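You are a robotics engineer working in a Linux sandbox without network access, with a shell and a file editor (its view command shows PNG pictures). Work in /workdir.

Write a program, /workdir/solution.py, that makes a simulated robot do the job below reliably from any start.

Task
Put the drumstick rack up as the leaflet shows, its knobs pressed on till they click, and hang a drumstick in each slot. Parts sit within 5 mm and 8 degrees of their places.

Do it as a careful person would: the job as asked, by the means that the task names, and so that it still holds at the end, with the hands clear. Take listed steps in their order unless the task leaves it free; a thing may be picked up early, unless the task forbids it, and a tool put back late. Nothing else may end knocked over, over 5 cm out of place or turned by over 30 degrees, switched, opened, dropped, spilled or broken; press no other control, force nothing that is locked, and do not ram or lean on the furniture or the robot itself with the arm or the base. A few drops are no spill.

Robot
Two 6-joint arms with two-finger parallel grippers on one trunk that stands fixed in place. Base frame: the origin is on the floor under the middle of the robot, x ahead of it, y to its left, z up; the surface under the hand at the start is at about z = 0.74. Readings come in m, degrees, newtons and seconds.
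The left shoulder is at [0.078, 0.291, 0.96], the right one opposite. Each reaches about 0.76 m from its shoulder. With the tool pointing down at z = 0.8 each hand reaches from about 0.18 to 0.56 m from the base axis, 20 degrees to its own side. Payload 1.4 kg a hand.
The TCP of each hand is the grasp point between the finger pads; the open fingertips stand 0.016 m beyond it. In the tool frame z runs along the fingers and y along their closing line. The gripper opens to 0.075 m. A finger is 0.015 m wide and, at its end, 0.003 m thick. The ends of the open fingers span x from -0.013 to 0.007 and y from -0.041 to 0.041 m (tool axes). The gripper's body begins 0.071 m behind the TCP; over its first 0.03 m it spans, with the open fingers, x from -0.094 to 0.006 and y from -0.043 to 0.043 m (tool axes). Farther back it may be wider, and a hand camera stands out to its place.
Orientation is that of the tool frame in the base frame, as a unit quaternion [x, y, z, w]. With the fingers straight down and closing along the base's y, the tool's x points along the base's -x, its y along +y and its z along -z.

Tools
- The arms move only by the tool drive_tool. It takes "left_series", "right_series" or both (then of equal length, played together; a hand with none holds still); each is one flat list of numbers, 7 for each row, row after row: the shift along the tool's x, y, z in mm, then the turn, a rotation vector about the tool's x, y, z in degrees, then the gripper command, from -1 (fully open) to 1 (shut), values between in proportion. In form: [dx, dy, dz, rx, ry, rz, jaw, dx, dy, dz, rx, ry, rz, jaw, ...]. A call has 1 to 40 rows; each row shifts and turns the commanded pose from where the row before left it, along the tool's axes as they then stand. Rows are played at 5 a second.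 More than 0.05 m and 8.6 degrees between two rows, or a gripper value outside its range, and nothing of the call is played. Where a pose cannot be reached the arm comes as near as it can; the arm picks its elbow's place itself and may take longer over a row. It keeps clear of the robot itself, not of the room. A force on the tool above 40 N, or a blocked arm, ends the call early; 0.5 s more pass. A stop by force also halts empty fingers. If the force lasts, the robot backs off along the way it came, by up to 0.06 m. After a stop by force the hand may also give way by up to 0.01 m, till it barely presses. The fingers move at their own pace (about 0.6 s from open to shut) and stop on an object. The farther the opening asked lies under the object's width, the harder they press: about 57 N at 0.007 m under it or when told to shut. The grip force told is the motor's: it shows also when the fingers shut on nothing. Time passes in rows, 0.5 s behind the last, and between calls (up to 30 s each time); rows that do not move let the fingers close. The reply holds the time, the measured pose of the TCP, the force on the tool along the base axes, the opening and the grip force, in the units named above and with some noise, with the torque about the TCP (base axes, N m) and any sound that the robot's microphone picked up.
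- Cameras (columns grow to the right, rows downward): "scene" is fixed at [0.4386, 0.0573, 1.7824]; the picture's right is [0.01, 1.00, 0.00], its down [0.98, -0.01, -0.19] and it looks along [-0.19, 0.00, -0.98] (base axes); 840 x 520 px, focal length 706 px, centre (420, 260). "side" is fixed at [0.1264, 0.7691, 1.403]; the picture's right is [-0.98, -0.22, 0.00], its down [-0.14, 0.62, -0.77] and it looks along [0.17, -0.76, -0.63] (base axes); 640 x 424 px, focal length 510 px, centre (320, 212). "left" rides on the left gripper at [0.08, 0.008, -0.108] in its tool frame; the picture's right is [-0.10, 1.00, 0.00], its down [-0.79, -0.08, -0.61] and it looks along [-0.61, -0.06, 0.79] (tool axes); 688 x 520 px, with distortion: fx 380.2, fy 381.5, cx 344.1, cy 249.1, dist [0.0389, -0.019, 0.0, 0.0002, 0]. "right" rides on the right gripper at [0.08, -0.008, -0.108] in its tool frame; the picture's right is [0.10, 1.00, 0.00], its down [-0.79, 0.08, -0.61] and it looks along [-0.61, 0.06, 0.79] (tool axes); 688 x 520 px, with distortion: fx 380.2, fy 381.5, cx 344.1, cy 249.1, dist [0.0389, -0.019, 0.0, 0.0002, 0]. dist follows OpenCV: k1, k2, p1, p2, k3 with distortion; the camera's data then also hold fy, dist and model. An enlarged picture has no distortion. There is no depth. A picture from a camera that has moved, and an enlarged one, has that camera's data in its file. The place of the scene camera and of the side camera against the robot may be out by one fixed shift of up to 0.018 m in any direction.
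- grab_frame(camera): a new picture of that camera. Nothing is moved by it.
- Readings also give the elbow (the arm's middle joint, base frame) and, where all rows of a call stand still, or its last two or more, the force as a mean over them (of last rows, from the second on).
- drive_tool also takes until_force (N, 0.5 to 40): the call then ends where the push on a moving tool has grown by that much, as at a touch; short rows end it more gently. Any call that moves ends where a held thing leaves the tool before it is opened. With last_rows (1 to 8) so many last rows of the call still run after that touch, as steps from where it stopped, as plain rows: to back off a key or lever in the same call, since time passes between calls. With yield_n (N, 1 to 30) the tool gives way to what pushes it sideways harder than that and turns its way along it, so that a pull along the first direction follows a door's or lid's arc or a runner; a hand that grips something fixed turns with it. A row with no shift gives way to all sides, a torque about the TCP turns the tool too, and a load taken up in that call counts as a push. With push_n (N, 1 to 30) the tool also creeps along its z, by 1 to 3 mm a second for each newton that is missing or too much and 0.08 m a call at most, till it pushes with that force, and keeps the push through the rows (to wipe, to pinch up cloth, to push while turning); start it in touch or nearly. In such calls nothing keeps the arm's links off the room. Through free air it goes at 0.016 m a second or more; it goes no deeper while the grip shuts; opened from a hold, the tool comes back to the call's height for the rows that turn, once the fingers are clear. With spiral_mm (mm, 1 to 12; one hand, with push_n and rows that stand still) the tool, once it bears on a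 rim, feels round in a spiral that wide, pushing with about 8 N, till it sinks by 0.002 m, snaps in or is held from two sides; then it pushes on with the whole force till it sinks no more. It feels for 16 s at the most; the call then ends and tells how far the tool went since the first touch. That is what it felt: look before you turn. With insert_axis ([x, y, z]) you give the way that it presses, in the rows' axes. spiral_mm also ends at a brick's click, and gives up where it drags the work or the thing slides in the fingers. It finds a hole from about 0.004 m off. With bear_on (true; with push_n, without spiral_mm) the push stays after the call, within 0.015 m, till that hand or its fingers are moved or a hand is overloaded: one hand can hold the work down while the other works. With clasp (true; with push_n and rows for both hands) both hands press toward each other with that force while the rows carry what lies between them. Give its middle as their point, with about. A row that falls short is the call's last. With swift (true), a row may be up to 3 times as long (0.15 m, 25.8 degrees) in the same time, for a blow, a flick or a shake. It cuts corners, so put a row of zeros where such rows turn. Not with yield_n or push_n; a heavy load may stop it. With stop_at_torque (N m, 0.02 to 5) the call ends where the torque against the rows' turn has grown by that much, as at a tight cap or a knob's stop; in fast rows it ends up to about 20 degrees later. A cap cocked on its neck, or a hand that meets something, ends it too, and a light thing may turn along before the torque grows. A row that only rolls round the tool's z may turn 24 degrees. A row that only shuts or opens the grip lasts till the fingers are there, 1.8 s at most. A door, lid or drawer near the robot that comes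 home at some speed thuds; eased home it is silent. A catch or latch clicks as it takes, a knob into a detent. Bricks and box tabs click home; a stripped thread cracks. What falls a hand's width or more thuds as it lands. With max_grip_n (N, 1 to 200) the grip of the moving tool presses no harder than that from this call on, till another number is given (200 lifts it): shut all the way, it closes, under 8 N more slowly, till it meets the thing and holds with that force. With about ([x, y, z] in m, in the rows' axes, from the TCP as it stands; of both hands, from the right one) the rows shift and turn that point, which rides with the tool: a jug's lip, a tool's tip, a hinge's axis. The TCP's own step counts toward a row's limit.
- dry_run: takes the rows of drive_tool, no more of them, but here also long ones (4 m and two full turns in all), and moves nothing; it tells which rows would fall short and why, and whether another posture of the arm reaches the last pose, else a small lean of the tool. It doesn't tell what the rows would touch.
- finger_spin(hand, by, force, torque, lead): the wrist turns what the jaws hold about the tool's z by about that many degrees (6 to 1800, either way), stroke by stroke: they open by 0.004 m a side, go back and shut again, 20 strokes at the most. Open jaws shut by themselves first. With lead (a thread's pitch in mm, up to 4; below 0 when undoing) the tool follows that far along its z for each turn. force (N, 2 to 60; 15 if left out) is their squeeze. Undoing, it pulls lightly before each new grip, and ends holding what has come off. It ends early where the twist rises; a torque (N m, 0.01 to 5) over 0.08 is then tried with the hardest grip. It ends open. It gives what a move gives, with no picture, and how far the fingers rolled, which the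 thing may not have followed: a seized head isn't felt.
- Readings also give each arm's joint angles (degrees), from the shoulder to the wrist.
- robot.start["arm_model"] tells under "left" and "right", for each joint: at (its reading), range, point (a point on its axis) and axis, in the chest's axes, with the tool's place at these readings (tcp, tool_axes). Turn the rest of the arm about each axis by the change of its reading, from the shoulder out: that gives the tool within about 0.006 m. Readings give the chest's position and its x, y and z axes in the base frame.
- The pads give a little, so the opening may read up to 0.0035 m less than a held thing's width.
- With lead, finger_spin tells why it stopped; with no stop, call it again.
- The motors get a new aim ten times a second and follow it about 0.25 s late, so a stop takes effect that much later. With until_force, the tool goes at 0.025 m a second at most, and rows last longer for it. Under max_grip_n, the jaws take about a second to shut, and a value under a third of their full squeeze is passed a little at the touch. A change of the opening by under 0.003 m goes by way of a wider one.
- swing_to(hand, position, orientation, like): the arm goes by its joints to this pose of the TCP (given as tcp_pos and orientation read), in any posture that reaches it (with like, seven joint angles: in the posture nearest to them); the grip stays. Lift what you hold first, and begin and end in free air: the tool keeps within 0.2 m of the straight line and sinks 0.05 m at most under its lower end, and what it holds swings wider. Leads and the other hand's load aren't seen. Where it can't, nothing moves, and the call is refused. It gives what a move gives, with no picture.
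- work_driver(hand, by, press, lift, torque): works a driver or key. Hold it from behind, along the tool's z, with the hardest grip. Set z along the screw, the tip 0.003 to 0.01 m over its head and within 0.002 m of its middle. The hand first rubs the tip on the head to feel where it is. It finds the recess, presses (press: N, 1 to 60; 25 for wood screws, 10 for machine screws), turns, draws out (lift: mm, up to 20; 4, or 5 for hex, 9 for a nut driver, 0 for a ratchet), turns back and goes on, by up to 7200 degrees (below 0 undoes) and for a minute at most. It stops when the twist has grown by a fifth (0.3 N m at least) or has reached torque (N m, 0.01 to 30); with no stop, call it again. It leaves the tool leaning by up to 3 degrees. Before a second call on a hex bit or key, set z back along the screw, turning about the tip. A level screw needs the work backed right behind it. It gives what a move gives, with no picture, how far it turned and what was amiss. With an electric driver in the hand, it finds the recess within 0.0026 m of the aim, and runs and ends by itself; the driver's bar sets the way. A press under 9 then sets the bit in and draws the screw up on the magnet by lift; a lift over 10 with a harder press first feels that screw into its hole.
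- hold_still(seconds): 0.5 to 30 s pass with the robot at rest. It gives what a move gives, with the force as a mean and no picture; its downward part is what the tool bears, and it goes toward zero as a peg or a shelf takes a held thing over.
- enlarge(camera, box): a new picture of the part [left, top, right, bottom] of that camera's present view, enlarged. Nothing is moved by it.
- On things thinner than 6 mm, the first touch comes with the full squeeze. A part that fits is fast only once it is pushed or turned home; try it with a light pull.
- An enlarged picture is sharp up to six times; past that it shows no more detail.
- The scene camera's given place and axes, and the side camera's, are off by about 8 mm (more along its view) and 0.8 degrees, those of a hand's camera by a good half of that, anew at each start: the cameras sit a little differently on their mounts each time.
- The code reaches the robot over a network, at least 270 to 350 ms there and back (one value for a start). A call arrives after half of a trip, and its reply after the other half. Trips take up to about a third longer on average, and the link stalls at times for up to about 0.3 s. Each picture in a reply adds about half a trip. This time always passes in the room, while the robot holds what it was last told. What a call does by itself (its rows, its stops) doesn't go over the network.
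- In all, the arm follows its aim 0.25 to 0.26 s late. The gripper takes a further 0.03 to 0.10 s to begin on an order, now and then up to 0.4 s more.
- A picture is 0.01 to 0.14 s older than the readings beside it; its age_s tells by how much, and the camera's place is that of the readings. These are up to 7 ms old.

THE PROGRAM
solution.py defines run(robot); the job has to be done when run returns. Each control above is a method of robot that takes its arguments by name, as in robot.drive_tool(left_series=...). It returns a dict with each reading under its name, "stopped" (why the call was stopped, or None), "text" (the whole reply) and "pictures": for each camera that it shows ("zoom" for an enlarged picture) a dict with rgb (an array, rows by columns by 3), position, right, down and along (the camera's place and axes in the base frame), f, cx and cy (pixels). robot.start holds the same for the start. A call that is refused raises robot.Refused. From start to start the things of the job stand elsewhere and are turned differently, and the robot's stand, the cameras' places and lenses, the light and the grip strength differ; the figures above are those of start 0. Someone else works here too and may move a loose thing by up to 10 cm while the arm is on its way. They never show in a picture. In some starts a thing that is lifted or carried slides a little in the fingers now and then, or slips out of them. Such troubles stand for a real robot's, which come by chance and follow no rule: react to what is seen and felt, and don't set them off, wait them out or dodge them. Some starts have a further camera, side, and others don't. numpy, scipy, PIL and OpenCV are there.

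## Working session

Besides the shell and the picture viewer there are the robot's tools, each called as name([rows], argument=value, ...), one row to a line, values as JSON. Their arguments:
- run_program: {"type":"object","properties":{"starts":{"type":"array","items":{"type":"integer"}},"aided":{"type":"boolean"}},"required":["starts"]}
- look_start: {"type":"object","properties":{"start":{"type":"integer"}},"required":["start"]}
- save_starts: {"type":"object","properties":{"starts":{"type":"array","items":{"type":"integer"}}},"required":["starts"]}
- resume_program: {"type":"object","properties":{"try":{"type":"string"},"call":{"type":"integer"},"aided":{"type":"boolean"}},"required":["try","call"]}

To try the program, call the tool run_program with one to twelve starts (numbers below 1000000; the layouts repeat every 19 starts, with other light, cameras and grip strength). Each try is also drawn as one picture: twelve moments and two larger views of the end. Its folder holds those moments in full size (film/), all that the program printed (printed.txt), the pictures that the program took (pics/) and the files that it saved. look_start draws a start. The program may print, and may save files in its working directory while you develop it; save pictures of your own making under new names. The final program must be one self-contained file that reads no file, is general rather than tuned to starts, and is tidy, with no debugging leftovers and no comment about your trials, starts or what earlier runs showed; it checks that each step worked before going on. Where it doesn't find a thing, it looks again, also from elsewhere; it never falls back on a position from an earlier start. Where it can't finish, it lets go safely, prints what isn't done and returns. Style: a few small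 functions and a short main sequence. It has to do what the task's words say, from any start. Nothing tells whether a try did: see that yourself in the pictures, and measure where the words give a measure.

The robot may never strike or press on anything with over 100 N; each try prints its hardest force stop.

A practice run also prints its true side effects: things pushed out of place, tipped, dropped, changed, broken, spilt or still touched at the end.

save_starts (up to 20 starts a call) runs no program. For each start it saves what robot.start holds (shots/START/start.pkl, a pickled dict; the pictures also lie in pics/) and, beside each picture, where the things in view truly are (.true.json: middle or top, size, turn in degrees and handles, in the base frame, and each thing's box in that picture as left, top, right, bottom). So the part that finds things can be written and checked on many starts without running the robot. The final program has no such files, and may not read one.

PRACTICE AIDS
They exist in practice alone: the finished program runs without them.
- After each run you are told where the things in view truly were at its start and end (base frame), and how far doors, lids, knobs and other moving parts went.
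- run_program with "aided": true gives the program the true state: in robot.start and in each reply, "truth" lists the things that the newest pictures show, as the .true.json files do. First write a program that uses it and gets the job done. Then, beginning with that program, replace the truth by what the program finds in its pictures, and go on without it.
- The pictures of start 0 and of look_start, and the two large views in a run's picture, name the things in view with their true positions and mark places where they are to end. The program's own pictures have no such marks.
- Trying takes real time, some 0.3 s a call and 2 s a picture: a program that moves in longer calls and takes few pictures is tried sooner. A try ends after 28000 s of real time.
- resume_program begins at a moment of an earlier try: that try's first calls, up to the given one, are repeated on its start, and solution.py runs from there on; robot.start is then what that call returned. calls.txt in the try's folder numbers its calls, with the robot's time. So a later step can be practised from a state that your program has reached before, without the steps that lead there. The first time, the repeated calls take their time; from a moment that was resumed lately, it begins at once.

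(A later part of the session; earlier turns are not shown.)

```bash
cd /workdir; cat src/70_handle.py tmp/main2.py dev/rec.py build.sh
```

```text
# ---------------------------------------------------------------- picking up

# For each kind: the places to grip, the width there, the hand's headings relative to the thing's,
# and how far along the finger pads the place may lie.
GRIPS = {
    "post": ([(0, 0, 99)], 12, (0, 180), (8.5, 12.5)),
    "bar": ([(0, 26.5, 4.5), (0, -26.5, 4.5)], 48, (90, -90), (8, 14)),
    "knob": ([(0, 0, 11)], 22, range(0, 360, 15), (9,)),
    "drumstick": ([(0, 0, 0)], 24, (0, 180), (8,)),
}
LIFT = shift(Z * 45)


def grasp_pose(thing, place, yaw, pitch, depth):
    ahead = thing.axis if abs(thing.axis[2]) < 0.7 else thing.pose[:3, 0]
    return tool_pose(thing.point(*place), heading(ahead) + yaw, pitch) @ shift(-Z * depth)


def ease(room, tools, least=-np.inf):
    """How comfortably the tool can take all these poses; below zero it cannot."""
    postures = [room.arm.joints(tool) for tool in tools]
    if any(q is None for q in postures):
        return -np.inf
    reach = min(*map(joint_room, postures), 14) - 2
    return reach if reach < least else min(reach, *(4 * (room.gap(q) - 2) for q in postures))


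def best_way(room, ways, hold):
    """The easiest of some ways of the held thing, with its ease."""
    best = 0, None
    for way in ways:
        best = max(best, (ease(room, [pose @ hold for pose in way], best[0]), way), key=lambda entry: entry[0])
    return best


def choose_grasp(cell, thing, ways):
    """The arm and the grasp with which a thing can best be both picked up and taken on a way."""
    places, width, yaws, depths = GRIPS[thing.kind]
    best = 0, None, None
    for arm in cell.arms:
        room = Room(cell, arm, [thing], alone=True)
        for depth, pitch, place, yaw in itertools.product(depths, sorted(range(-35, 51, 5), key=abs), places, yaws):
            tool, liking = grasp_pose(thing, place, yaw, pitch, depth), (1 - abs(pitch) / 200) * depths[0] / depth
            picking = ease(room.carry(width + 24), [tool, LIFT @ tool], best[0] / liking)
            if picking * liking > best[0]:
                placing, _ = best_way(room.carry(width + 10), ways, inv(thing.pose) @ tool)
                if min(picking, placing) * liking > best[0]:
                    best = min(picking, placing) * liking, arm, (place, yaw, pitch, depth)
    log("grasp", thing.kind, best[0], best[1] and best[1].hand, best[2])
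    return best[1:]


def confirm(cell, thing, *views):
    cell.study(*views)
    if cell.belief.match(thing) < 0.35:
        raise Setback(f"the {thing.kind} is not where it should be")


def pick(cell, arm, thing, grasp):
    """Grips a thing and lifts it, looking at it on the way in and in the fingers."""
    width = GRIPS[thing.kind][1]
    arm.jaw = width + 24
    travel(cell, arm, LIFT @ grasp_pose(thing, *grasp))
    confirm(cell, thing, cell.picture(arm.camera))
    glide(cell, arm, shift(Z * 22) @ grasp_pose(thing, *grasp))
    confirm(cell, thing, cell.picture(arm.camera))
    settle(cell, arm, grasp_pose(thing, *grasp), within=1)
    log("at grasp", twist_between(arm.pose, grasp_pose(thing, *grasp)), arm.force)
    set_jaw(cell, arm, 0)
    log("opening", arm.opening, arm.force)
    if not -5 < arm.opening - width < 2:
        raise Setback(f"the fingers missed the {thing.kind}")
    arm.load = thing
    cell.put(arm.grip, arm, (1.5, 0.6, 1.5, 1.5, 5, 1.5), (2, 0.2, 2, 0.5, 4, 0.5), arm.pose @ shift(Z * grasp[3]))
    cell.put(thing, arm.grip, np.zeros(6), pose=arm.pose @ inv(grasp_pose(thing, *grasp)) @ thing.pose)
    glide(cell, arm, LIFT @ arm.pose, pace=0.2)
    confirm(cell, thing, cell.picture(arm.camera))
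    log("grip", twist_between(shift(Z * grasp[3]), arm.grip.state), arm.force)


# ---------------------------------------------------------------- watching

def around(point, radius):
    return point + radius * np.vstack([np.eye(3), -np.eye(3)])


def watch(cell, arm, target, ignore=(), across=None):
    """Takes a hand's camera to where it sees the target, if it can at right angles to across."""
    room, other = Room(cell, arm), cell.other(arm)
    screens = cloud_tree([other, *other.links, *(thing for thing in cell.things if thing not in ignore)])
    options = []
    for distance, yaw, pitch in itertools.product((210, 270, 340, 420), range(-135, 136, 15), (15, 30, 42, 54)):
        tool = arm.looking(target, distance, yaw, pitch)
        if (q := arm.joints(tool)) is not None and joint_room(q) > 3:
            squareness = 0 if across is None else abs(np.sin(np.radians(yaw - heading(across))))
            options.append((400 * squareness + 2 * pitch - distance - norm((q - arm.q) * LEVERS) / 8, q, tool))
    for _, q, tool in sorted(options, key=lambda option: -option[0]):
        eye = apply(tool, arm.camera.state[:3, 3])
        sight = np.linspace(eye, target + 12 * unit(eye - target), 50)
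        if (screens.query(sight)[0] > np.linspace(25, 10, 50)).all() and room.carry(FULL_OPENING).gap(q) > 22:
            arm.jaw = FULL_OPENING
            log("watch", arm.hand, "from", eye - target)
            return travel(cell, arm, tool)
    raise Setback("no place to look from")


def sig(cell, a, b, p):
    S = inv(twist_slopes(np.eye(3), p)) @ (cell.belief.slopes(a) - cell.belief.slopes(b))
    return np.sqrt(np.diag(S @ cell.belief.covariance @ S.T))
def do_post(cell, y):
    post = max(cell.loose("post"), key=lambda p: p.point()[1])
    def ways(): return [[cell.pan.pose @ shift([0, y, z]) @ turn(Z * a) for z in (SOCKET_TOP + 25, SOCKET_FLOOR)] for a in range(0, 360, 10)]
    arm, grasp = choose_grasp(cell, post, ways())
    pick(cell, arm, post, grasp)
    e, way = best_way(Room(cell, arm, alone=True).carry(22), ways(), inv(post.pose) @ arm.pose)
    log('way', e, arm.joints(way[1] @ inv(post.pose) @ arm.pose))
    travel(cell, arm, way[0] @ inv(post.pose) @ arm.pose)
    seat = inv(cell.pan.pose) @ way[1]
    def show(tag): log(tag, twist_between(cell.pan.pose @ seat, post.pose), 'sig', sig(cell, post, cell.pan, post.point())[:3], 'F', arm.force)
    def tool(h): return shift(Z * h) @ cell.pan.pose @ seat @ inv(post.pose) @ arm.pose
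    def tip(): return apply(inv(arm.pose), [post.point()])
    eye = cell.other(arm); top = cell.pan.point(0, y, SOCKET_TOP)
    glide(cell, arm, tool(45), wait=3)
    show('predicted')
    cell.study(cell.picture(arm.camera)); show('own')
    watch(cell, eye, top + 8 * Z, [post, cell.pan])
    cell.study(cell.picture(eye.camera)); show('wide 1')
    cell.study(cell.picture(eye.camera, around(top + 5 * Z, 35))); show('zoom 1')
    cell.study(cell.picture(cell.scene, around(top, 60))); show('scene')
    watch(cell, eye, top + 8 * Z, [post, cell.pan], top - eye.camera.point())
    cell.study(cell.picture(eye.camera)); show('wide 2')
    cell.study(cell.picture(eye.camera, around(top + 5 * Z, 35))); show('zoom 2')
    for k in range(4):
        glide(cell, arm, tool(35), wait=2); show('settle')
    cell.study(cell.picture(eye.camera, around(top, 35))); show('zoom 3')
    for h in (32, 27, 20, 10, 3, -1, -4):
        r = glide(cell, arm, tool(h), pace=.1, until_force=10); show('down %d' % h)
        if r['stopped']: break
    cell.study(cell.picture(eye.camera)); show('wide 3')
    glide(cell, arm, shift(Z * 2) @ arm.pose); show('relaxed')
    arm.load = None; cell.put(post, cell.pan, (.5, .5, 3, 1.5, 1.5, 0), (.2, .2, 1, 1, 1, 0))
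    set_jaw(cell, arm, 40)
    glide(cell, arm, arm.pose @ shift(-Z * 45))
    cell.study(cell.picture(eye.camera), cell.picture(arm.camera)); show('released')
def run(robot):
    cell = Cell(robot)
    survey(cell)
    log([(t.kind[:4], *apply(inv(cell.board.pose), t.point()).round(1).tolist()) for t in cell.things])
    for y in POST_Y[::-1]: do_post(cell, y)
    save(cell)

import pickle as _pickle, time as _time, traceback as _tb, cv2 as _cv2
_LOG=open('log.txt','w',buffering=1); _REC=open('rec.pkl','wb'); _N=[0,0.0]
np.set_printoptions(precision=2,suppress=True,linewidth=170)
def log(*a): print('[%d %.0fs]'%tuple(_N),*a,file=_LOG)
def note(kind,**k): _pickle.dump((kind,_N[0],k,None),_REC); _REC.flush()
def _pack(r):
    r=dict(r); r['pictures']={c:{**p,'rgb':_cv2.imencode('.jpg',p['rgb'][...,::-1],[_cv2.IMWRITE_JPEG_QUALITY,98,_cv2.IMWRITE_JPEG_SAMPLING_FACTOR,_cv2.IMWRITE_JPEG_SAMPLING_FACTOR_444])[1]} for c,p in r.get('pictures',{}).items()}
    return r
class _Rec:
    def __init__(s,robot):
        s._r=robot; s.start=robot.start; s.Refused=robot.Refused; s.spent={}
        _pickle.dump(('start',0,{},_pack(robot.start)),_REC)
    def __getattr__(s,name):
        def call(**k):
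            t=_time.time(); _N[0]+=1
            r=getattr(s._r,name)(**k)
            a=s.spent.setdefault(name,[0,0]); a[0]+=1; a[1]=round(a[1]+_time.time()-t,1)
            _N[1]=r.get('time_s',_N[1])
            _pickle.dump((name,_N[0],k,_pack(r)),_REC); _REC.flush()
            extra={a:b for a,b in r.items() if not a.startswith(('left_','right_','chest','left joints','right joints')) and a not in('text','time_s','pictures','truth') and b}
            if extra: log('   reply',name,extra)
            return r
        return call
def _overlay(view,bodies):
    im=np.clip(view.rgb,0,255).astype('u1')
    for b in bodies:
        for s in b.solids:
            if not s.colour: continue
            P,px,n,d=view.contour(b,s)
            if not len(P): continue
            off,cl=view.nearest_edges(px,n,s.colour,1.5)
            hit=(cl>.08)&(abs(off)<.6+1.5*np.hypot(.5,s.slack*view.f/d))
            for p,h in zip(px,hit): _cv2.circle(im,tuple(np.int32(p*16)),14,(0,255,0) if h else (0,0,255),-1,_cv2.LINE_AA,4)
    return im
_study=Cell.study; _picture=Cell.picture
def _pic(c,*a,**k):
    v=_picture(c,*a,**k); v.n=_N[0]; return v
def _st(c,*views,**k):
    before={b:b.pose for b in c.arms+c.things}; t=_time.time()
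    r=_study(c,*views,**k)
    for v in views:
        im=_overlay(v,c.things+c.arms); _cv2.putText(im,str(getattr(v,'n',0)),(4,22),0,.8,(255,0,255),2)
        _cv2.imwrite('v%03d.jpg'%getattr(v,'n',0),im[...,::-1])
    log('  study',[v.camera.kind for v in views],' '.join('%s:%.2f'%(b.kind[:4],c.belief.match(b)) for b in c.things if c.belief.match(b)>0),
        ' '.join('%s%s'%(a.hand[0].upper(),(a.point()-before[a][:3,3]).round(1).tolist()) for a in c.arms),'%.1fs'%(_time.time()-t))
    return r
Cell.study=_st; Cell.picture=_pic
_run=run
def run(robot):
    r=_Rec(robot); t=_time.time()
    try: _run(r)
    except Exception: log(_tb.format_exc()); print("EXC",_tb.format_exc().splitlines()[-1])
    finally: log('real %.0f s'%(_time.time()-t),r.spent,'cpu %.0f'%_time.process_time())
def save(cell):
    """dev: store the cell so that resume_program can go on from this call"""
    cell.drive(cell.left,STILL)
    bodies=[];ids={}
    def enc(v):
        if isinstance(v,(Body,Belief,View)):
            if id(v) not in ids:
                ids[id(v)]=len(bodies);bodies.append(None);i=ids[id(v)]
                bodies[i]=(type(v).__name__,{k:enc(x) for k,x in v.__dict__.items() if k not in('solids','hits','rgb','depths','backdrop')})
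            return ('@',ids[id(v)])
        if isinstance(v,list): return ('L',[enc(x) for x in v])
        if isinstance(v,dict): return ('D',[(enc(k),enc(x)) for k,x in v.items()])
        return ('V',v)
    top={k:enc(v) for k,v in cell.__dict__.items() if k!='robot'}
    _pickle.dump((top,bodies),open('cell_%d.pkl'%round(_N[1]*10),'wb'));log('SAVED call',_N[0])
def restore(robot):
    import glob
    f=sorted(glob.glob('/workdir/runs/*/cell_%d.pkl'%round(robot.start['time_s']*10)))
    if not f: return None
    top,bodies=_pickle.load(open(f[-1],'rb'));objs=[object.__new__(globals()[n]) for n,_ in bodies]
    def dec(e):
        t,v=e
        return objs[v] if t=='@' else [dec(x) for x in v] if t=='L' else {dec(k):dec(x) for k,x in v} if t=='D' else v
    for o,(n,d) in zip(objs,bodies):
        o.__dict__.update({k:dec(v) for k,v in d.items()})
        if isinstance(o,Body): o.solids=SHAPES.get(o.kind,[])
    cell=object.__new__(Cell);cell.__dict__.update({k:dec(v) for k,v in top.items()});cell.robot=robot
    for a in cell.arms: a.read(robot.start)
    log('restored',f[-1]);return cell
#!/bin/bash
# usage: build.sh [extra files]  (dev build with recorder)
cd /workdir; cat src/*.py "$@" dev/rec.py > solution.py; python -m py_compile solution.py && wc -l solution.py
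```

```bash
cd /workdir; cat dev/mock.py dev/ideal.py dev/off.py dev/load.py tmp/mont.py
```

```text
# kinematic mock robot with a crude renderer: python dev/mock.py LAYOUT... ; env DROP=n,n (grasp numbers that get dropped), MOVE=n
exec(open('/workdir/dev/off.py').read())
COL={'yellow':(200,170,50),'steel':(165,165,170),'red':(190,60,60),'black':(35,35,35),'bore':(40,40,40),'skin':(205,150,125),None:(45,45,48)}
class Mock:
    class Refused(Exception): pass
    def __init__(s,i):
        import json
        s.rng=np.random.default_rng(i);s.s0=pickle.load(open(f'/workdir/shots/{i%19}/start.pkl','rb'));s.t=0;s.grasps=0
        s.drop=[int(x) for x in os.environ.get('DROP','').split(',') if x]
        th={}
        for c in ('scene','side','left','right'):
            for t in json.load(open(f'/workdir/shots/{i%19}/pics/000_{c}.true.json'))['things']: th[t['name'],tuple(t['centre'])]=t
        b=np.array([t['centre'] for t in th.values() if 'board' in t['name']][0])*1000;b[2]=754
        s.things=[Body('board',shift(b)),Body('pan',shift(b+[50,-20,0])),Body('tray',shift(b+[0,290,0])),Body('bar',shift(b+[-95,-20,8]))]+[Body('post',frame(b+[-30,y,16],X,Y)) for y in(-250,-315)]
        K=[np.array(t['centre'])*1000-10*Z for t in th.values() if 'knob' in t['name']]+[b+[-100,-390,0]]
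        s.things+=[Body('knob',shift(k)) for k in K[:2]]
        s.things+=[Body('drumstick',shift(b+[x,y,0])@turn(Z*a)@RESTS['drumstick'][0][0]) for x,y,a in((-97,309,-87),(-46,271,86),(2,309,-88),(44,271,95),(98,309,-92))]
        s.arms={h:Arm(h,s.s0) for h in SIDE}
        for a in s.arms.values():
            a.step(a.state,s.rng.normal(0,.8,30)*ARM_DOUBT);a.camera.state=nudged(a.told_mount,s.rng.normal(0,1,6)*[3,3,3,.3,.3,.3])
        s.scene=Body('scene',nudged(told_pose(s.s0['pictures']['scene']),s.rng.normal(0,1,6)*[9,9,9,.5,.5,.5]))
        s.start={**s.reply(),'pictures':{c:s.shot(c) for c in('scene','left','right')}}
    def reply(s,**k):
        r={'stopped':None,'text':'','time_s':s.t}
        for h,a in s.arms.items(): r.update({h+'_tcp_pos':a.reading[:3,3]/1000,h+'_orientation':Rotation.from_matrix(a.reading[:3,:3]).as_quat(),h+'_opening':a.opening/1000,h+'_wrist_force':[0,0,0],h+'_grip_force':0})
        return {**r,**k}
    def shot(s,c,box=None):
        s.t+=1.2;p={k:v for k,v in s.s0['pictures'][c].items() if k not in('dist','fy')};H,W=p['rgb'].shape[:2]
        if c in s.arms: T=s.arms[c].reading@s.arms[c].told_mount;p.update(position=T[:3,3]/1000,down=T[:3,1],along=T[:3,2])
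        if box: k=W/(box[2]-box[0]);p.update(f=p['f']*k,cx=(p['cx']-box[0])*k,cy=(p['cy']-box[1])*k)
        v=View(p,s.arms[c].camera if c in s.arms else s.scene);im=np.full((2*H,2*W,3),205,'u1');F=[];Ci=inv(v.camera.pose)
        def add(P,col,z=None):
            L=apply(Ci,P)
            if L[:,2].max()<25: return
            if L[:,2].min()<25:
                Q=[]
                for a,b in zip(L,np.roll(L,-1,0)):
                    if a[2]>=25: Q.append(a)
                    if (a[2]>=25)!=(b[2]>=25): Q.append(a+(b-a)*(25-a[2])/(b[2]-a[2]))
                L=np.array(Q)
            F.append((z or L[:,2].mean(),np.int32(np.clip(((v.centre+v.f*L[:,:2]/L[:,2:])*2+.5),-3e4,3e4)*16),col))
        for n,b in enumerate(s.things+[Body('pedestal')]+[x for a in s.arms.values() for x in(a,*a.links)]):
            T=b.pose;eye=apply(inv(T),v.camera.point())
            for so in b.solids:
                fr=so.facing(eye)>0;flat=not so.hides and so.colour!='bore'
                for P in apply(T,so.quads[fr[1:-1]]): add(P,tuple(c*(.75 if b.kind in('pan','post') else .9) for c in COL[so.colour]),1e5-n if flat else None)
                for P in apply(T,so.a[[0,-1]][fr[[0,-1],0]]): add(P,COL[so.colour],1e5-n if flat else apply(Ci,P)[:,2].mean()-5 if so.colour=='bore' else None)
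        for z,P,col in sorted(F,key=lambda f:-f[0]): cv2.fillPoly(im,[P],col,8,4)
        p['rgb']=cv2.resize(im,(W,H),interpolation=cv2.INTER_AREA);return p
    def grab_frame(s,camera): return {'pictures':{camera:s.shot(camera)}}
    def enlarge(s,camera,box): return {'pictures':{'zoom':s.shot(camera,box)}}
    def fall(s,t):
        rests=RESTS[t.kind];p=t.middle();p[2]=754;b=s.things[0].point();t.parent=None
        for k in range(300):
            t.state=shift(p+np.r_[s.rng.normal(0,20+k/2,2),0])@turn(Z*s.rng.uniform(-180,180)*(.08 if t.kind=='bar' else 1))@rests[s.rng.integers(len(rests))][0]
            t.state=shift(Z*(754-t.cloud()[:,2].min()))@t.state
            if cloud_tree([o for o in s.things if o is not t]).query(t.cloud())[0].min()>8 and (abs(t.cloud()-b)[:,:2]<[150,440]).all(): break
        log('MOCK fell',t.kind,t.point()-b,t.axis)
    def drive_tool(s,**k):
        out={}
        for h,a in s.arms.items():
            if h+'_series' not in k: continue
            R=np.reshape(k[h+'_series'],(-1,7));assert 0<len(R)<=40 and norm(R[:,:3],axis=1).max()<50 and norm(R[:,3:6],axis=1).max()<8.6 and abs(R[:,6]).max()<=1
            s.t+=.8+.2*len(R);o=s.arms['left' if h=='right' else 'right'];tree=cloud_tree([t for t in s.things if t is not a.load]+[o,*o.links]);worst=99
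            for n,r in enumerate(R):
                a.stand(a.reading@nudged(np.eye(4),r[:6]))
                if joint_room(a.q)<-2: log('MOCK joint limit',h,a.q)
                want=37.5*(1-r[6])
                if a.load and want>a.opening: a.load.state=a.load.pose;a.load.parent=None;log('MOCK released',a.load.kind,apply(inv(s.things[1].pose),a.load.point()),a.load.axis);a.load=None
                if not a.load:
                    for t in s.things[3:]:
                        L=apply(inv(a.pose),t.cloud());L=L[(L[:,0]<7)&(L[:,0]>-22+L[:,2])&(L[:,2]<16)&(L[:,2]>-30)&(abs(L[:,1])<a.opening/2)]
                        if len(L) and np.ptp(L[:,1])>want:
                            t.state=shift(-Y*(L[:,1].max()+L[:,1].min())/2)@inv(a.pose)@t.pose;t.parent=a;a.load=t;want=np.ptp(L[:,1])-1;s.grasps+=1;break
                    a.opening=want;a.solids=gripper_solids(round(want))
                worst=min(worst,tree.query(a.cloud(),distance_upper_bound=20)[0].min(),a.cloud()[:,2].min()-752)
                if a.load and s.grasps in s.drop and n>6: s.fall(a.load);a.load=None;a.opening=0;a.solids=gripper_solids(0);out['stopped']='dropped';break
            if worst<2: log('MOCK near miss',h,round(worst,1))
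            if 'push_n' in k: out['text']='click'
        return s.reply(**out)
if __name__=='__main__':
    for i in sys.argv[1:]:
        os.system('rm -f v*.jpg');_N[:]=0,0;_LOG=open(f'log{i}.txt','w',buffering=1);m=Mock(int(i));run(m)
        print(i,'calls',_N[0],'sim s',round(m.t),[(t.kind[:4],*apply(inv(m.things[1].pose),t.point()).round().astype(int).tolist()) for t in m.things[3:]])
# a Cell that knows the mock's truth, for planning experiments
__name__='x'
exec(open('/workdir/dev/mock.py').read())
def ideal(i):
    m=Mock(i);c=Cell(m)
    for t in m.things:
        b=Body(t.kind,t.pose);c.things.append(b);c.put(b,c.level,np.array(LYING_DOUBT[t.kind])/20,LYING_PLAY if t.kind!='board' else 0)
    c.belief.track(c.level,np.zeros(6));c.scene.state=m.scene.state;c.belief.track(c.scene,[1,1,1,.1,.1,.1])
    for a in c.arms:
        t=m.arms[a.hand];a.step(t.state,0);c.belief.track(a,np.array(ARM_DOUBT)/20);t.stand(link_poses(a.hand,a.joints(parked(a)))[-1]);a.stand(t.reading)
    c.robot=_Rec(m)
    return m,c
# offline helper: load the dev build without running it, in tmp/off
import sys,os,pickle,time;sys.path.insert(0,'/workdir/dev')
from load import load,pic,mont
os.makedirs('/workdir/tmp/off',exist_ok=True);os.chdir('/workdir/tmp/off')
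exec(compile(open('/workdir/solution.py').read(),'/workdir/solution.py','exec'))
_LOG=sys.stdout
class Still:
    Refused=Exception
    def __init__(s,i): s.start=pickle.load(open(f'/workdir/shots/{i}/start.pkl','rb'))
    def grab_frame(s,camera): _N[0]+=1; return s.start
import pickle,cv2,numpy as np,glob
def load(d):
    d=sorted(glob.glob(f'/workdir/runs/{d}*'))[-1]; f=open(d+'/rec.pkl','rb'); out=[]
    while True:
        try: out.append(pickle.load(f))
        except Exception: return out
def pic(r,name=None):
    p=dict(r['pictures'][name] if name else list(r['pictures'].values())[0])
    if p['rgb'].ndim<3: p['rgb']=cv2.imdecode(p['rgb'],1)[...,::-1].copy()
    return p
def mont(ims,cols,out='/workdir/tmp/a.png',w=None):
    if w: ims=[cv2.resize(i,(w,round(i.shape[0]*w/i.shape[1])),interpolation=cv2.INTER_AREA if w<i.shape[1] else cv2.INTER_CUBIC) for i in ims]
    H=max(i.shape[0] for i in ims);W=max(i.shape[1] for i in ims)
    ims=[np.pad(i,((0,H-i.shape[0]),(0,W-i.shape[1]),(0,0))) for i in ims]
    while len(ims)%cols: ims.append(np.zeros_like(ims[0]))
    cv2.imwrite(out,np.vstack([np.hstack(ims[i:i+cols]) for i in range(0,len(ims),cols)])[...,::-1])
def ortho(ps,O,U,V,ur,vr,s=5,grid=10):
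    u,v=np.meshgrid(np.arange(ur[0]*s,ur[1]*s)/s,np.arange(vr[0]*s,vr[1]*s)/s)
    X=np.array(O)+u[...,None]*np.array(U)/1e3+v[...,None]*np.array(V)/1e3
    out=np.zeros(u.shape+(3,),np.uint8)
    for p in ps:
        d=X-p['position'];z=d@p['along']
        a=(p['cx']-.5+p['f']*(d@p['right'])/z).astype('f4');b=(p['cy']-.5+p['f']*(d@p['down'])/z).astype('f4')
        H,W=p['rgb'].shape[:2];ok=(a>0)&(a<W-1)&(b>0)&(b<H-1)
        out[ok]=cv2.remap(p['rgb'],a,b,cv2.INTER_CUBIC)[ok]
    g=out.copy()
    for t in range(-500,500,grid):
        x=int((t-ur[0])*s);y=int((t-vr[0])*s)
        cv2.line(g,(x,0),(x,9999),(0,255,255));cv2.line(g,(0,y),(9999,y),(0,255,255))
    out=cv2.addWeighted(out,.7,g,.3,0)
    for t in range(-500,500,grid):
        x=int((t-ur[0])*s);y=int((t-vr[0])*s)
        cv2.putText(out,str(t),(x+1,10),0,.35,(0,0,255));cv2.putText(out,str(t),(1,y-1),0,.35,(0,0,255))
    return out
def lib(*pats):
    g={}
    for f in sorted(sum([glob.glob('/workdir/src/'+p+'*.py') for p in pats or ('',)],[])): exec(compile(open(f).read(),f,'exec'),g)
    return g
def overlay(view,bodies,k=1,others=(),crop=None):
    im=cv2.resize(np.clip(view.rgb,0,255).astype('u1'),None,fx=k,fy=k,interpolation=cv2.INTER_CUBIC)
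    D=view.depths({*bodies,*others})
    for b in bodies:
        for s in b.solids:
            P,px,n,d=view.contour(b,s)
            if not len(P): continue
            o=np.int32((px+3*n).round()); seen=D[o[:,1],o[:,0]]>d-8
            off,cl=view.nearest_edges(px,n,s.colour,1.5)
            hit=(cl>.08)&(abs(off)<.6+1.5*np.hypot(.5,s.slack*view.f/d))
            for p,h in zip(px[seen],hit[seen]): cv2.circle(im,tuple(np.int32(((p+.5)*k-.5)*16)),16,(0,255,0) if h else (0,0,255),-1,cv2.LINE_AA,4)
    return im
np.set_printoptions(precision=2,suppress=True,linewidth=170)
import sys,cv2,numpy as np
# usage: mont.py out cols width files...
out,cols,w=sys.argv[1],int(sys.argv[2]),int(sys.argv[3]); fs=sys.argv[4:]
ims=[]
for f in fs:
    im=cv2.imread(f); s=w/im.shape[1]
    im=cv2.resize(im,(w,int(round(im.shape[0]*s))),interpolation=cv2.INTER_AREA if s<1 else cv2.INTER_CUBIC)
    cv2.putText(im,f.split('/')[-1][:-4],(4,14),0,0.5,(0,0,255),1); ims.append(im)
h=max(i.shape[0] for i in ims)
ims=[np.pad(i,((0,h-i.shape[0]),(0,0),(0,0))) for i in ims]
while len(ims)%cols: ims.append(np.zeros_like(ims[0]))
cv2.imwrite(out,np.vstack([np.hstack(ims[i:i+cols]) for i in range(0,len(ims),cols)]))
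```

```bash
cd /workdir; ls runs runs/008_start0 runs/008_start16; cat runs/008_start0/log.txt | cut -c1-260; cat runs/008_start16/log.txt | cut -c1-260
```

```text
runs:
002_start10
003_start10
003_start5
004_start0
005_start10
005_start5
006_start3
006_start5
007_start0
007_start14
007_start16
007_start2
007_start5
007_start8
008_start0
008_start16

runs/008_start0:
calls.txt
film
film.png
log.txt
pics
printed.txt
rec.pkl
solution.py
v003.jpg
v004.jpg
v005.jpg
v007.jpg
v009.jpg
v011.jpg
v013.jpg
v015.jpg
v017.jpg
v019.jpg
v021.jpg
v023.jpg
v027.jpg
v031.jpg
v033.jpg
v034.jpg
v035.jpg
v037.jpg
v038.jpg
v043.jpg
v051.jpg
v055.jpg
v056.jpg
v058.jpg
v060.jpg

runs/008_start16:
calls.txt
film
film.png
log.txt
pics
printed.txt
rec.pkl
solution.py
v003.jpg
v004.jpg
v005.jpg
[3 6s] board [(0.49, 379, -229, 754), (0.48, 380, 28, 754), (0.41, 381, 167, 754), (0.0, 38, 48, 754)]
[3 6s] pan [(0.83, 428, 14, 754), (0.41, 302, 261, 754), (0.39, 448, 263, 754), (0.38, 256, 27, 754)]
[3 6s] tray [(0.74, 376, 319, 754), (0.63, 383, 397, 754), (0.48, 443, 319, 754), (0.37, 373, -264, 754)]
[3 6s] bar [(0.97, 281, 17, 750), (0.7, 282, 70, 753), (0.7, 282, -36, 754), (0.54, 282, 123, 755)]
[3 6s]   study ['scene'] pan:0.77 tray:0.92 bar:0.95 L[0.0, 0.0, 0.0] R[0.0, 0.0, 0.0] 0.2s
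[4 6s]   study ['left'] pan:0.92 tray:0.97 bar:0.84 L[5.9, 8.2, 8.4] R[0.0, 0.0, 0.0] 0.9s
[5 6s]   study ['right'] pan:0.93 tray:0.82 bar:0.91 L[1.0, 0.2, -1.3] R[2.1, -0.3, 2.5] 0.6s
[5 6s] board [(0.85, 377, 36, 752), (0.69, 373, -227, 752), (0.65, 379, 187, 752), (0.0, 38, 78, 752)]
[5 6s] pan [(1.07, 427, 15, 752), (0.96, 427, 16, 752), (0.51, 302, 385, 752), (0.4, 299, 269, 752), (0.35, 448, 272, 752)]
[5 6s] tray [(1.08, 381, 326, 752), (0.98, 381, 326, 752), (0.75, 329, 326, 752), (0.67, 271, 327, 752), (0.45, 352, 96, 752)]
[5 6s] bar [(1.0, 282, 18, 759), (0.9, 282, 18, 759), (0.68, 281, -35, 759), (0.55, 280, -88, 759), (0.42, 280, -141, 759)]
[7 19s]   study ['left'] boar:0.75 pan:0.91 tray:0.97 bar:0.83 L[1.2, 0.4, 0.4] R[0.1, 0.5, -0.3] 0.4s
[9 25s]   study ['right'] boar:0.81 pan:0.68 tray:0.92 bar:0.82 L[-1.8, -0.5, 0.4] R[6.3, -5.3, -1.1] 0.4s
[9 25s] board [(0.98, 376, 35, 753), (0.88, 376, 35, 753), (0.66, 373, -232, 753), (0.0, 32, 66, 753), (0.0, 32, -54, 753)]
[9 25s] pan [(0.92, 426, 15, 753), (0.85, 426, 8, 753), (0.47, 300, 385, 753), (0.37, 444, 267, 753), (0.31, 297, 269, 753)]
[9 25s] tray [(1.08, 379, 326, 753), (0.98, 379, 326, 753), (0.74, 272, 327, 753), (0.51, 386, 96, 753), (0.27, 367, -281, 753)]
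[9 25s] bar [(0.93, 281, 17, 761), (0.85, 281, 17, 761), (0.67, 281, 70, 761), (0.67, 280, -37, 761), (0.56, 279, -90, 761)]
[9 25s] post [(0.65, 344, -215, 767), (0.62, 343, -280, 766), (0.57, 504, -217, 769), (0.56, 247, 433, 762), (0.51, 503, -282, 766), (0.39, 478, 411, 765), (0.39, 467, 253, 767), (0.34, 246, 270, 773), (0.32, 301, 414, 763)]
[9 25s] knob [(0.71, 256, -281, 750), (0.68, 256, -282, 767), (0.66, 337, -115, 770), (0.63, 337, -114, 752), (0.54, 346, -113, 762), (0.52, 266, -285, 762), (0.24, 340, 366, 753), (0.15, 478, 291, 774), (0.14, 477, 288, 753)]
[9 25s] drumstick [(0.85, 337, 361, 772), (0.8, 420, 359, 771), (0.77, 383, 291, 771), (0.76, 285, 292, 769), (0.69, 474, 290, 771), (0.35, 327, 200, 772), (0.33, 433, 200, 773), (0.12, 489, -93, 767)]
[11 36s]   study ['right'] boar:0.79 pan:0.97 tray:0.92 bar:0.86 post:0.73 knob:0.84 drum:0.65 drum:0.70 drum:0.50 drum:0.62 drum:0.74 L[-1.1, 0.4, 1.5] R[3.2, 0.5, 1.8] 0.4s
[13 40s]   study ['left'] boar:0.58 pan:0.92 tray:0.98 drum:0.96 drum:0.94 drum:0.71 drum:0.85 drum:0.73 L[-2.0, -2.5, -1.3] R[0.1, -0.8, -0.8] 0.4s
[15 45s]   study ['right'] boar:0.96 pan:0.94 post:0.92 post:0.94 knob:0.64 knob:0.76 L[0.1, 0.2, 0.0] R[-0.1, 1.1, 0.2] 0.3s
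[17 50s]   study ['left'] boar:0.67 pan:0.91 tray:0.96 bar:0.92 drum:0.78 drum:0.73 drum:0.39 drum:0.38 drum:0.42 L[-1.0, 1.2, -0.7] R[0.1, -0.1, -0.5] 0.3s
[19 54s]   study ['right'] boar:0.96 pan:0.95 bar:0.73 post:0.60 post:0.55 knob:0.69 L[0.0, -0.2, -0.1] R[0.2, -0.9, -0.3] 0.3s
[19 54s] [('boar', 0.0, 0.0, -0.0), ('pan', 49.7, -19.3, -0.0), ('tray', -1.8, 290.5, -0.0), ('bar', -95.7, -19.9, 8.0), ('post', -28.1, -250.4, 15.6), ('post', -28.5, -314.8, 16.5), ('knob', -116.5, -319.7, -2.7), ('knob', -37.0, -149.6, 15.3), ('drum', -43.9
[19 54s] grasp post 11.7 right ((0, 0, 99), 0, -5, 8.5)
[21 60s]   study ['right'] boar:0.93 pan:0.94 post:0.95 post:0.91 L[0.1, 0.1, 0.3] R[1.3, -0.2, 1.3] 0.2s
[23 62s]   study ['right'] boar:0.87 pan:0.96 post:0.91 post:0.92 L[0.0, 0.0, -0.1] R[-0.3, -0.5, -0.5] 0.2s
[24 64s] at grasp [ 0.34  0.   -0.32 -0.04  0.08  0.16] [-0.48 -0.25  1.53]
[25 66s] opening 11.0 [-1.69 -0.59  1.27]
[27 68s]   study ['right'] boar:0.92 pan:0.95 post:0.89 post:0.92 L[-0.0, -0.0, -0.0] R[0.1, -0.0, -0.6] 0.2s
[27 68s] grip [ 0.13  0.04  0.07  0.    0.15 -0.09] [ 0.5 -0.3 -2.8]
[27 68s] way 12 [ 58.35  46.86 114.83 -69.41 107.88   7.72]
[30 86s] predicted [-0.44 -1.26 43.01 -0.35  0.17 -0.15] sig [2.9  2.67 2.47] F [-1.69 -3.36  0.62]
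[31 86s]   study ['right'] post:0.89 L[0.0, 0.0, 0.0] R[0.0, 0.0, 0.0] 0.4s
[31 86s] own [-0.69 -1.3  41.94 -0.32  0.27  0.12] sig [2.56 2.36 2.43] F [-1.69 -3.36  0.62]
[31 86s] watch left from [-52.69 196.65  51.51]
[33 90s]   study ['left'] boar:0.83 pan:0.84 tray:0.93 bar:0.57 post:0.89 post:0.71 knob:0.62 drum:0.87 drum:0.90 L[-1.1, 0.5, 0.1] R[-1.9, 0.7, -1.4] 0.5s
[33 90s] wide 1 [-3.15 -1.18 40.62 -0.55  0.56  0.01] sig [0.52 1.4  0.65] F [-0.8 -1.6  0.1]
[34 90s]   study ['left'] boar:0.94 pan:0.64 post:0.80 post:0.60 knob:0.70 drum:0.90 L[0.1, -0.3, 0.2] R[0.0, -0.2, -0.0] 0.7s
[34 90s] zoom 1 [-2.94 -1.52 40.42 -0.66  0.62 -0.  ] sig [0.4  1.29 0.43] F [-0.8 -1.6  0.1]
[35 90s]   study ['scene'] pan:0.95 tray:0.98 post:0.90 drum:0.54 drum:0.91 drum:0.63 L[-0.3, -0.0, -0.1] R[-0.4, 0.3, 0.2] 0.4s
[35 90s] scene [-3.   -0.81 40.56 -0.38  0.51  0.01] sig [0.32 0.51 0.33] F [-0.8 -1.6  0.1]
[35 90s] watch left from [ 48.77 182.01  92.71]
[37 97s]   study ['left'] boar:0.55 pan:0.88 tray:0.95 bar:0.78 post:0.85 post:0.77 knob:0.58 knob:0.29 drum:0.64 drum:0.83 L[1.0, 0.2, -0.1] R[-0.1, 0.1, 0.0] 0.3s
[37 97s] wide 2 [-2.8  -0.54 40.67 -0.46  0.25  0.04] sig [0.31 0.49 0.33] F [-0.8 -0.5 -0.3]
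[38 97s]   study ['left'] boar:0.40 pan:0.85 tray:0.67 bar:0.84 post:0.76 knob:0.62 L[0.0, -0.0, -0.1] R[-0.0, -0.0, -0.1] 0.4s
[38 97s] zoom 2 [-2.82  0.46 40.6  -0.45  0.22  0.04] sig [0.24 0.59 0.3 ] F [-0.8 -0.5 -0.3]
[39 100s] settle [ 0.92  0.61 36.78  0.27 -0.12 -0.26] sig [0.34 0.65 0.44] F [-1.41 -1.11  0.76]
[40 101s] settle [ 0.91  0.43 35.58  0.38 -0.16 -0.17] sig [0.36 0.66 0.47] F [-0.61  0.01  0.89]
[41 102s] settle [ 0.66 -1.26 34.05 -0.3   0.11  0.1 ] sig [0.39 0.68 0.51] F [ 0.2   1.05 -3.99]
[42 104s] settle [-0.16 -0.02 34.14 -0.12  0.09  0.12] sig [0.4  0.69 0.52] F [ 0.48  1.04 -2.4 ]
[43 104s]   study ['left'] pan:0.83 tray:0.81 bar:0.80 post:0.73 L[-0.0, -0.0, -0.0] R[0.2, -0.1, -0.1] 0.5s
[43 104s] zoom 3 [ 0.19  0.05 34.03 -0.1   0.    0.06] sig [0.25 0.67 0.42] F [ 0.48  1.04 -2.4 ]
[44 106s] down 32 [-0.54  0.12 33.32 -0.18 -0.03  0.14] sig [0.26 0.68 0.42] F [-0.8  1.3 -1.1]
[45 107s] down 27 [ 0.01  1.9  27.72  0.46 -0.15  0.02] sig [0.35 0.72 0.53] F [-2.6 -3.5  2.1]
[46 108s] down 20 [ 2.24  2.27 26.73  1.01 -0.73 -0.04] sig [0.41 0.76 0.61] F [-0.1 -1.8  3.5]
[47 110s] down 10 [ 1.08  1.85 12.5   0.52 -0.3   0.02] sig [0.48 0.82 0.69] F [ 0.1 -1.2  1.1]
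[48 112s] down 3 [-0.01  1.1   1.93  0.07 -0.04  0.01] sig [0.53 0.86 0.75] F [-0.9 -2.   1.2]
[49 113s] down -1 [-0.11  0.4  -0.46  0.19 -0.08  0.11] sig [0.55 0.88 0.78] F [1.8 2.4 0.5]
[50 114s] down -4 [ 0.9   0.95 -0.73  0.49 -0.23 -0.02] sig [0.56 0.89 0.8 ] F [-0.4 -0.6  0.2]
[51 114s]   study ['left'] boar:0.54 pan:0.89 tray:0.95 bar:0.79 post:0.84 post:0.74 knob:0.62 knob:0.67 drum:0.62 drum:0.86 L[0.0, -0.2, 0.0] R[-0.6, 0.6, 0.4] 0.3s
[51 114s] wide 3 [ 0.34  1.78 -0.37  0.6  -0.28  0.08] sig [0.38 0.72 0.55] F [-0.4 -0.6  0.2]
[52 116s] relaxed [-0.26  1.92  0.01  0.51 -0.23  0.19] sig [0.38 0.73 0.56] F [ 1.1  2.3 -0.9]
[56 120s]   study ['left', 'right'] boar:0.50 pan:0.84 tray:0.95 bar:0.21 post:0.88 post:0.75 knob:0.75 knob:0.57 drum:0.62 drum:0.78 drum:0.47 drum:0.20 L[-0.1, 0.0, -0.3] R[1.5, -1.3, 0.9] 0.6s
[56 120s] released [-0.16  1.95  0.07  0.2   0.11  0.19] sig [0.34 0.44 0.57] F [ 2.8  1.3 -3. ]
[56 120s] grasp post 2.4957166687889503 right ((0, 0, 99), 0, -5, 8.5)
[58 129s]   study ['right'] boar:0.96 pan:0.95 post:0.87 L[0.0, 0.0, 0.0] R[0.9, -0.1, -0.5] 0.2s
[60 131s]   study ['right'] boar:0.94 pan:0.93 post:0.84 L[0.0, 0.0, -0.0] R[0.0, -0.4, -0.1] 0.2s
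[64 137s] at grasp [ 0.79 -0.43  0.4   0.01 -0.01 -0.07] [ 4.24 -0.19 -1.66]
[65 139s] opening 11.0 [ 4.46 -0.19 -0.37]
[66 141s] Traceback (most recent call last):
  File "solution.py", line 1170, in run
    try: _run(r)
         ~~~~^^^
  File "solution.py", line 1117, in run
    for y in POST_Y[::-1]: do_post(cell, y)
                           ~~~~~~~^^^^^^^^^
  File "solution.py", line 1082, in do_post
    pick(cell, arm, post, grasp)
    ~~~~^^^^^^^^^^^^^^^^^^^^^^^^
  File "solution.py", line 1044, in pick
    glide(cell, arm, LIFT @ arm.pose, pace=0.2)
    ~~~~~^^^^^^^^^^^^^^^^^^^^^^^^^^^^^^^^^^^^^^
  File "solution.py", line 848, in glide
    return cell.drive(arm, arm.rows([reading], pace) + STILL * wait, **options)
           ~~~~~~~~~~^^^^^^^^^^^^^^^^^^^^^^^^^^^^^^^^^^^^^^^^^^^^^^^^^^^^^^^^^^
  File "solution.py", line 739, in drive
    raise Setback(f"the {arm.load.kind} slipped out of the fingers")
<run_path>.Setback: the post slipped out of the fingers

[66 141s] real 208 s {'drive_tool': [41, 139.6], 'grab_frame': [21, 33.9], 'enlarge': [4, 6.3]} cpu 23
[3 7s] board [(0.36, 311, 160, 754), (0.14, 326, -119, 754), (0.14, 331, 278, 754), (0.0, 626, 276, 754)]
[3 7s] pan [(0.64, 409, 141, 754), (0.52, 404, 25, 754), (0.48, 271, 138, 754), (0.41, 407, 368, 754)]
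[3 7s] tray [(0.61, 339, 433, 754), (0.54, 321, -389, 754), (0.54, 333, -156, 754), (0.5, 323, -256, 754)]
[3 7s] bar [(0.9, 257, 129, 747), (0.71, 258, 182, 752), (0.67, 257, 76, 752), (0.54, 259, 234, 755)]
[3 7s]   study ['scene'] pan:0.83 tray:0.81 bar:0.96 L[0.0, 0.0, 0.0] R[0.0, 0.0, 0.0] 0.1s
[4 7s]   study ['left'] pan:0.80 tray:0.87 bar:0.90 L[-23.4, 4.0, 0.4] R[0.0, 0.0, 0.0] 0.5s
[5 7s]   study ['right'] pan:0.61 tray:0.55 bar:0.81 L[0.7, -0.3, 3.7] R[-9.6, 2.0, 3.2] 0.7s
[5 7s] board [(0.37, 357, 283, 763), (0.33, 361, 149, 763), (0.17, 351, -125, 763)]
[5 7s] pan [(0.8, 408, 136, 763), (0.62, 408, 135, 763), (0.43, 408, 307, 763), (0.36, 413, 372, 763), (0.35, 542, 179, 763)]
[5 7s] tray [(0.63, 345, 420, 763), (0.58, 613, 198, 763), (0.55, 343, 433, 763), (0.48, 422, 437, 763), (0.47, 492, 39, 763)]
[5 7s] bar [(0.78, 267, 126, 761), (0.7, 265, 129, 763), (0.56, 264, 181, 764), (0.52, 266, 75, 766), (0.52, 263, 233, 762)]
[5 7s] Traceback (most recent call last):
  File "solution.py", line 1170, in run
    try: _run(r)
         ~~~~^^^
  File "solution.py", line 1115, in run
    survey(cell)
    ~~~~~~^^^^^^
  File "solution.py", line 964, in survey
    search(cell, views + overview(cell, 0), COUNTS)
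                         ~~~~~~~~^^^^^^^^^
  File "solution.py", line 940, in overview
    tool = arm.looking(cell.board.point(20, -s * aside), distance, s * yaw, pitch, s * roll)
                       ^^^^^^^^^^
  File "solution.py", line 683, in board
    return self.all("board")[0]
           ~~~~~~~~~~~~~~~~~^^^
IndexError: list index out of range

[5 7s] real 22 s {'drive_tool': [2, 5.4], 'grab_frame': [3, 7.0]} cpu 8
```

View /workdir/runs/008_start0/film.png

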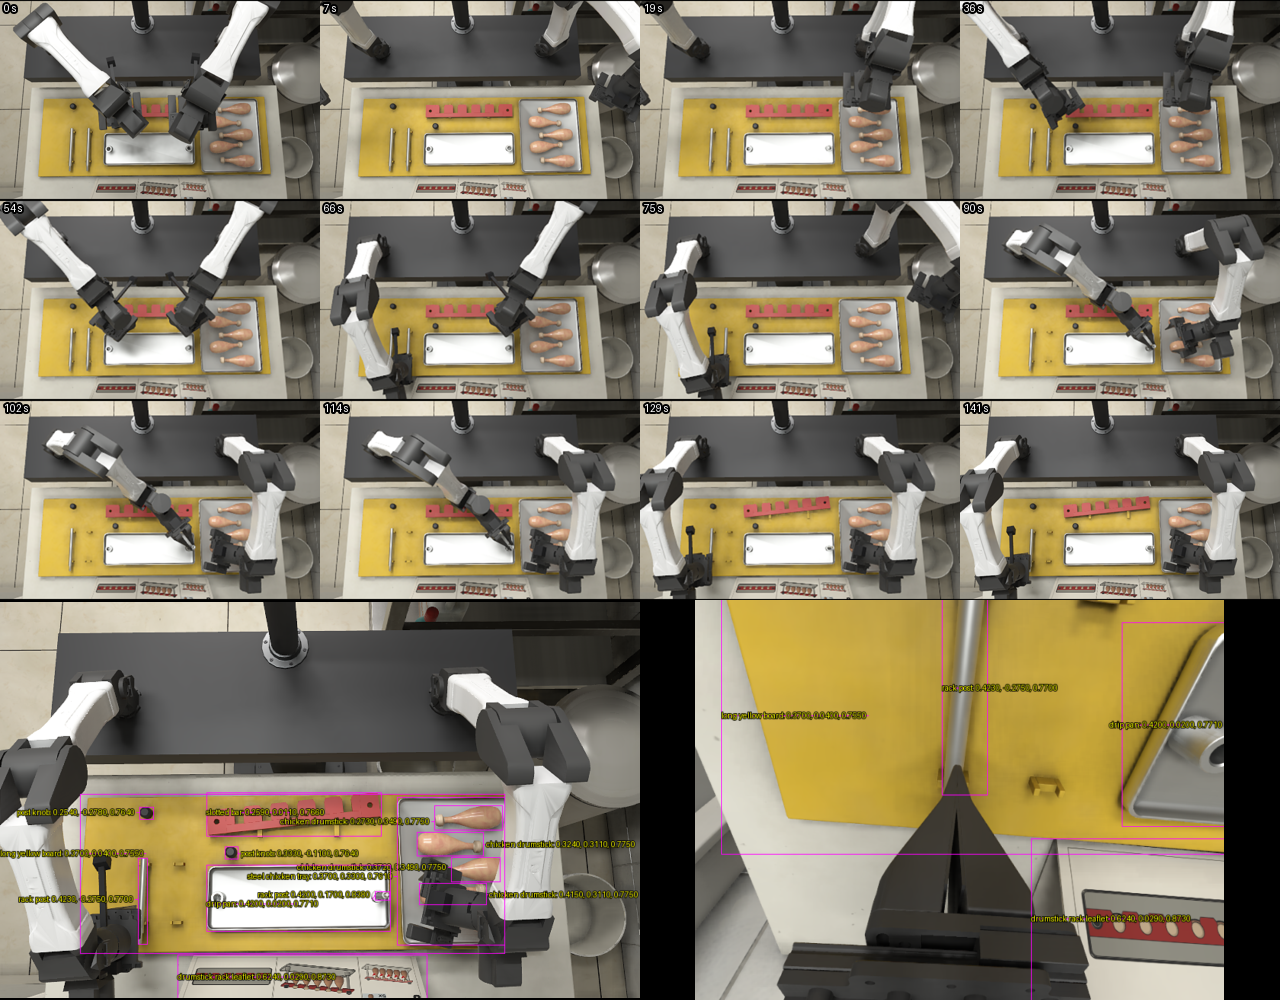

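```bash
cd /workdir; python tmp/mont.py tmp/a.png 3 560 runs/008_start0/v0{33,34,37,38,43,35,51,55,56}.jpg; python tmp/mont.py tmp/b.png 2 760 runs/008_start16/v00{3,4,5}.jpg; tail -5 runs/008_start0/calls.txt | cut -c1-400; cat runs/008_start0/printed.txt | head
```

```text
62 134.6 s drive_tool
63 135.9 s drive_tool
64 137.4 s drive_tool
65 138.8 s drive_tool
66 140.8 s drive_tool
EXC <run_path>.Setback: the post slipped out of the fingers
```

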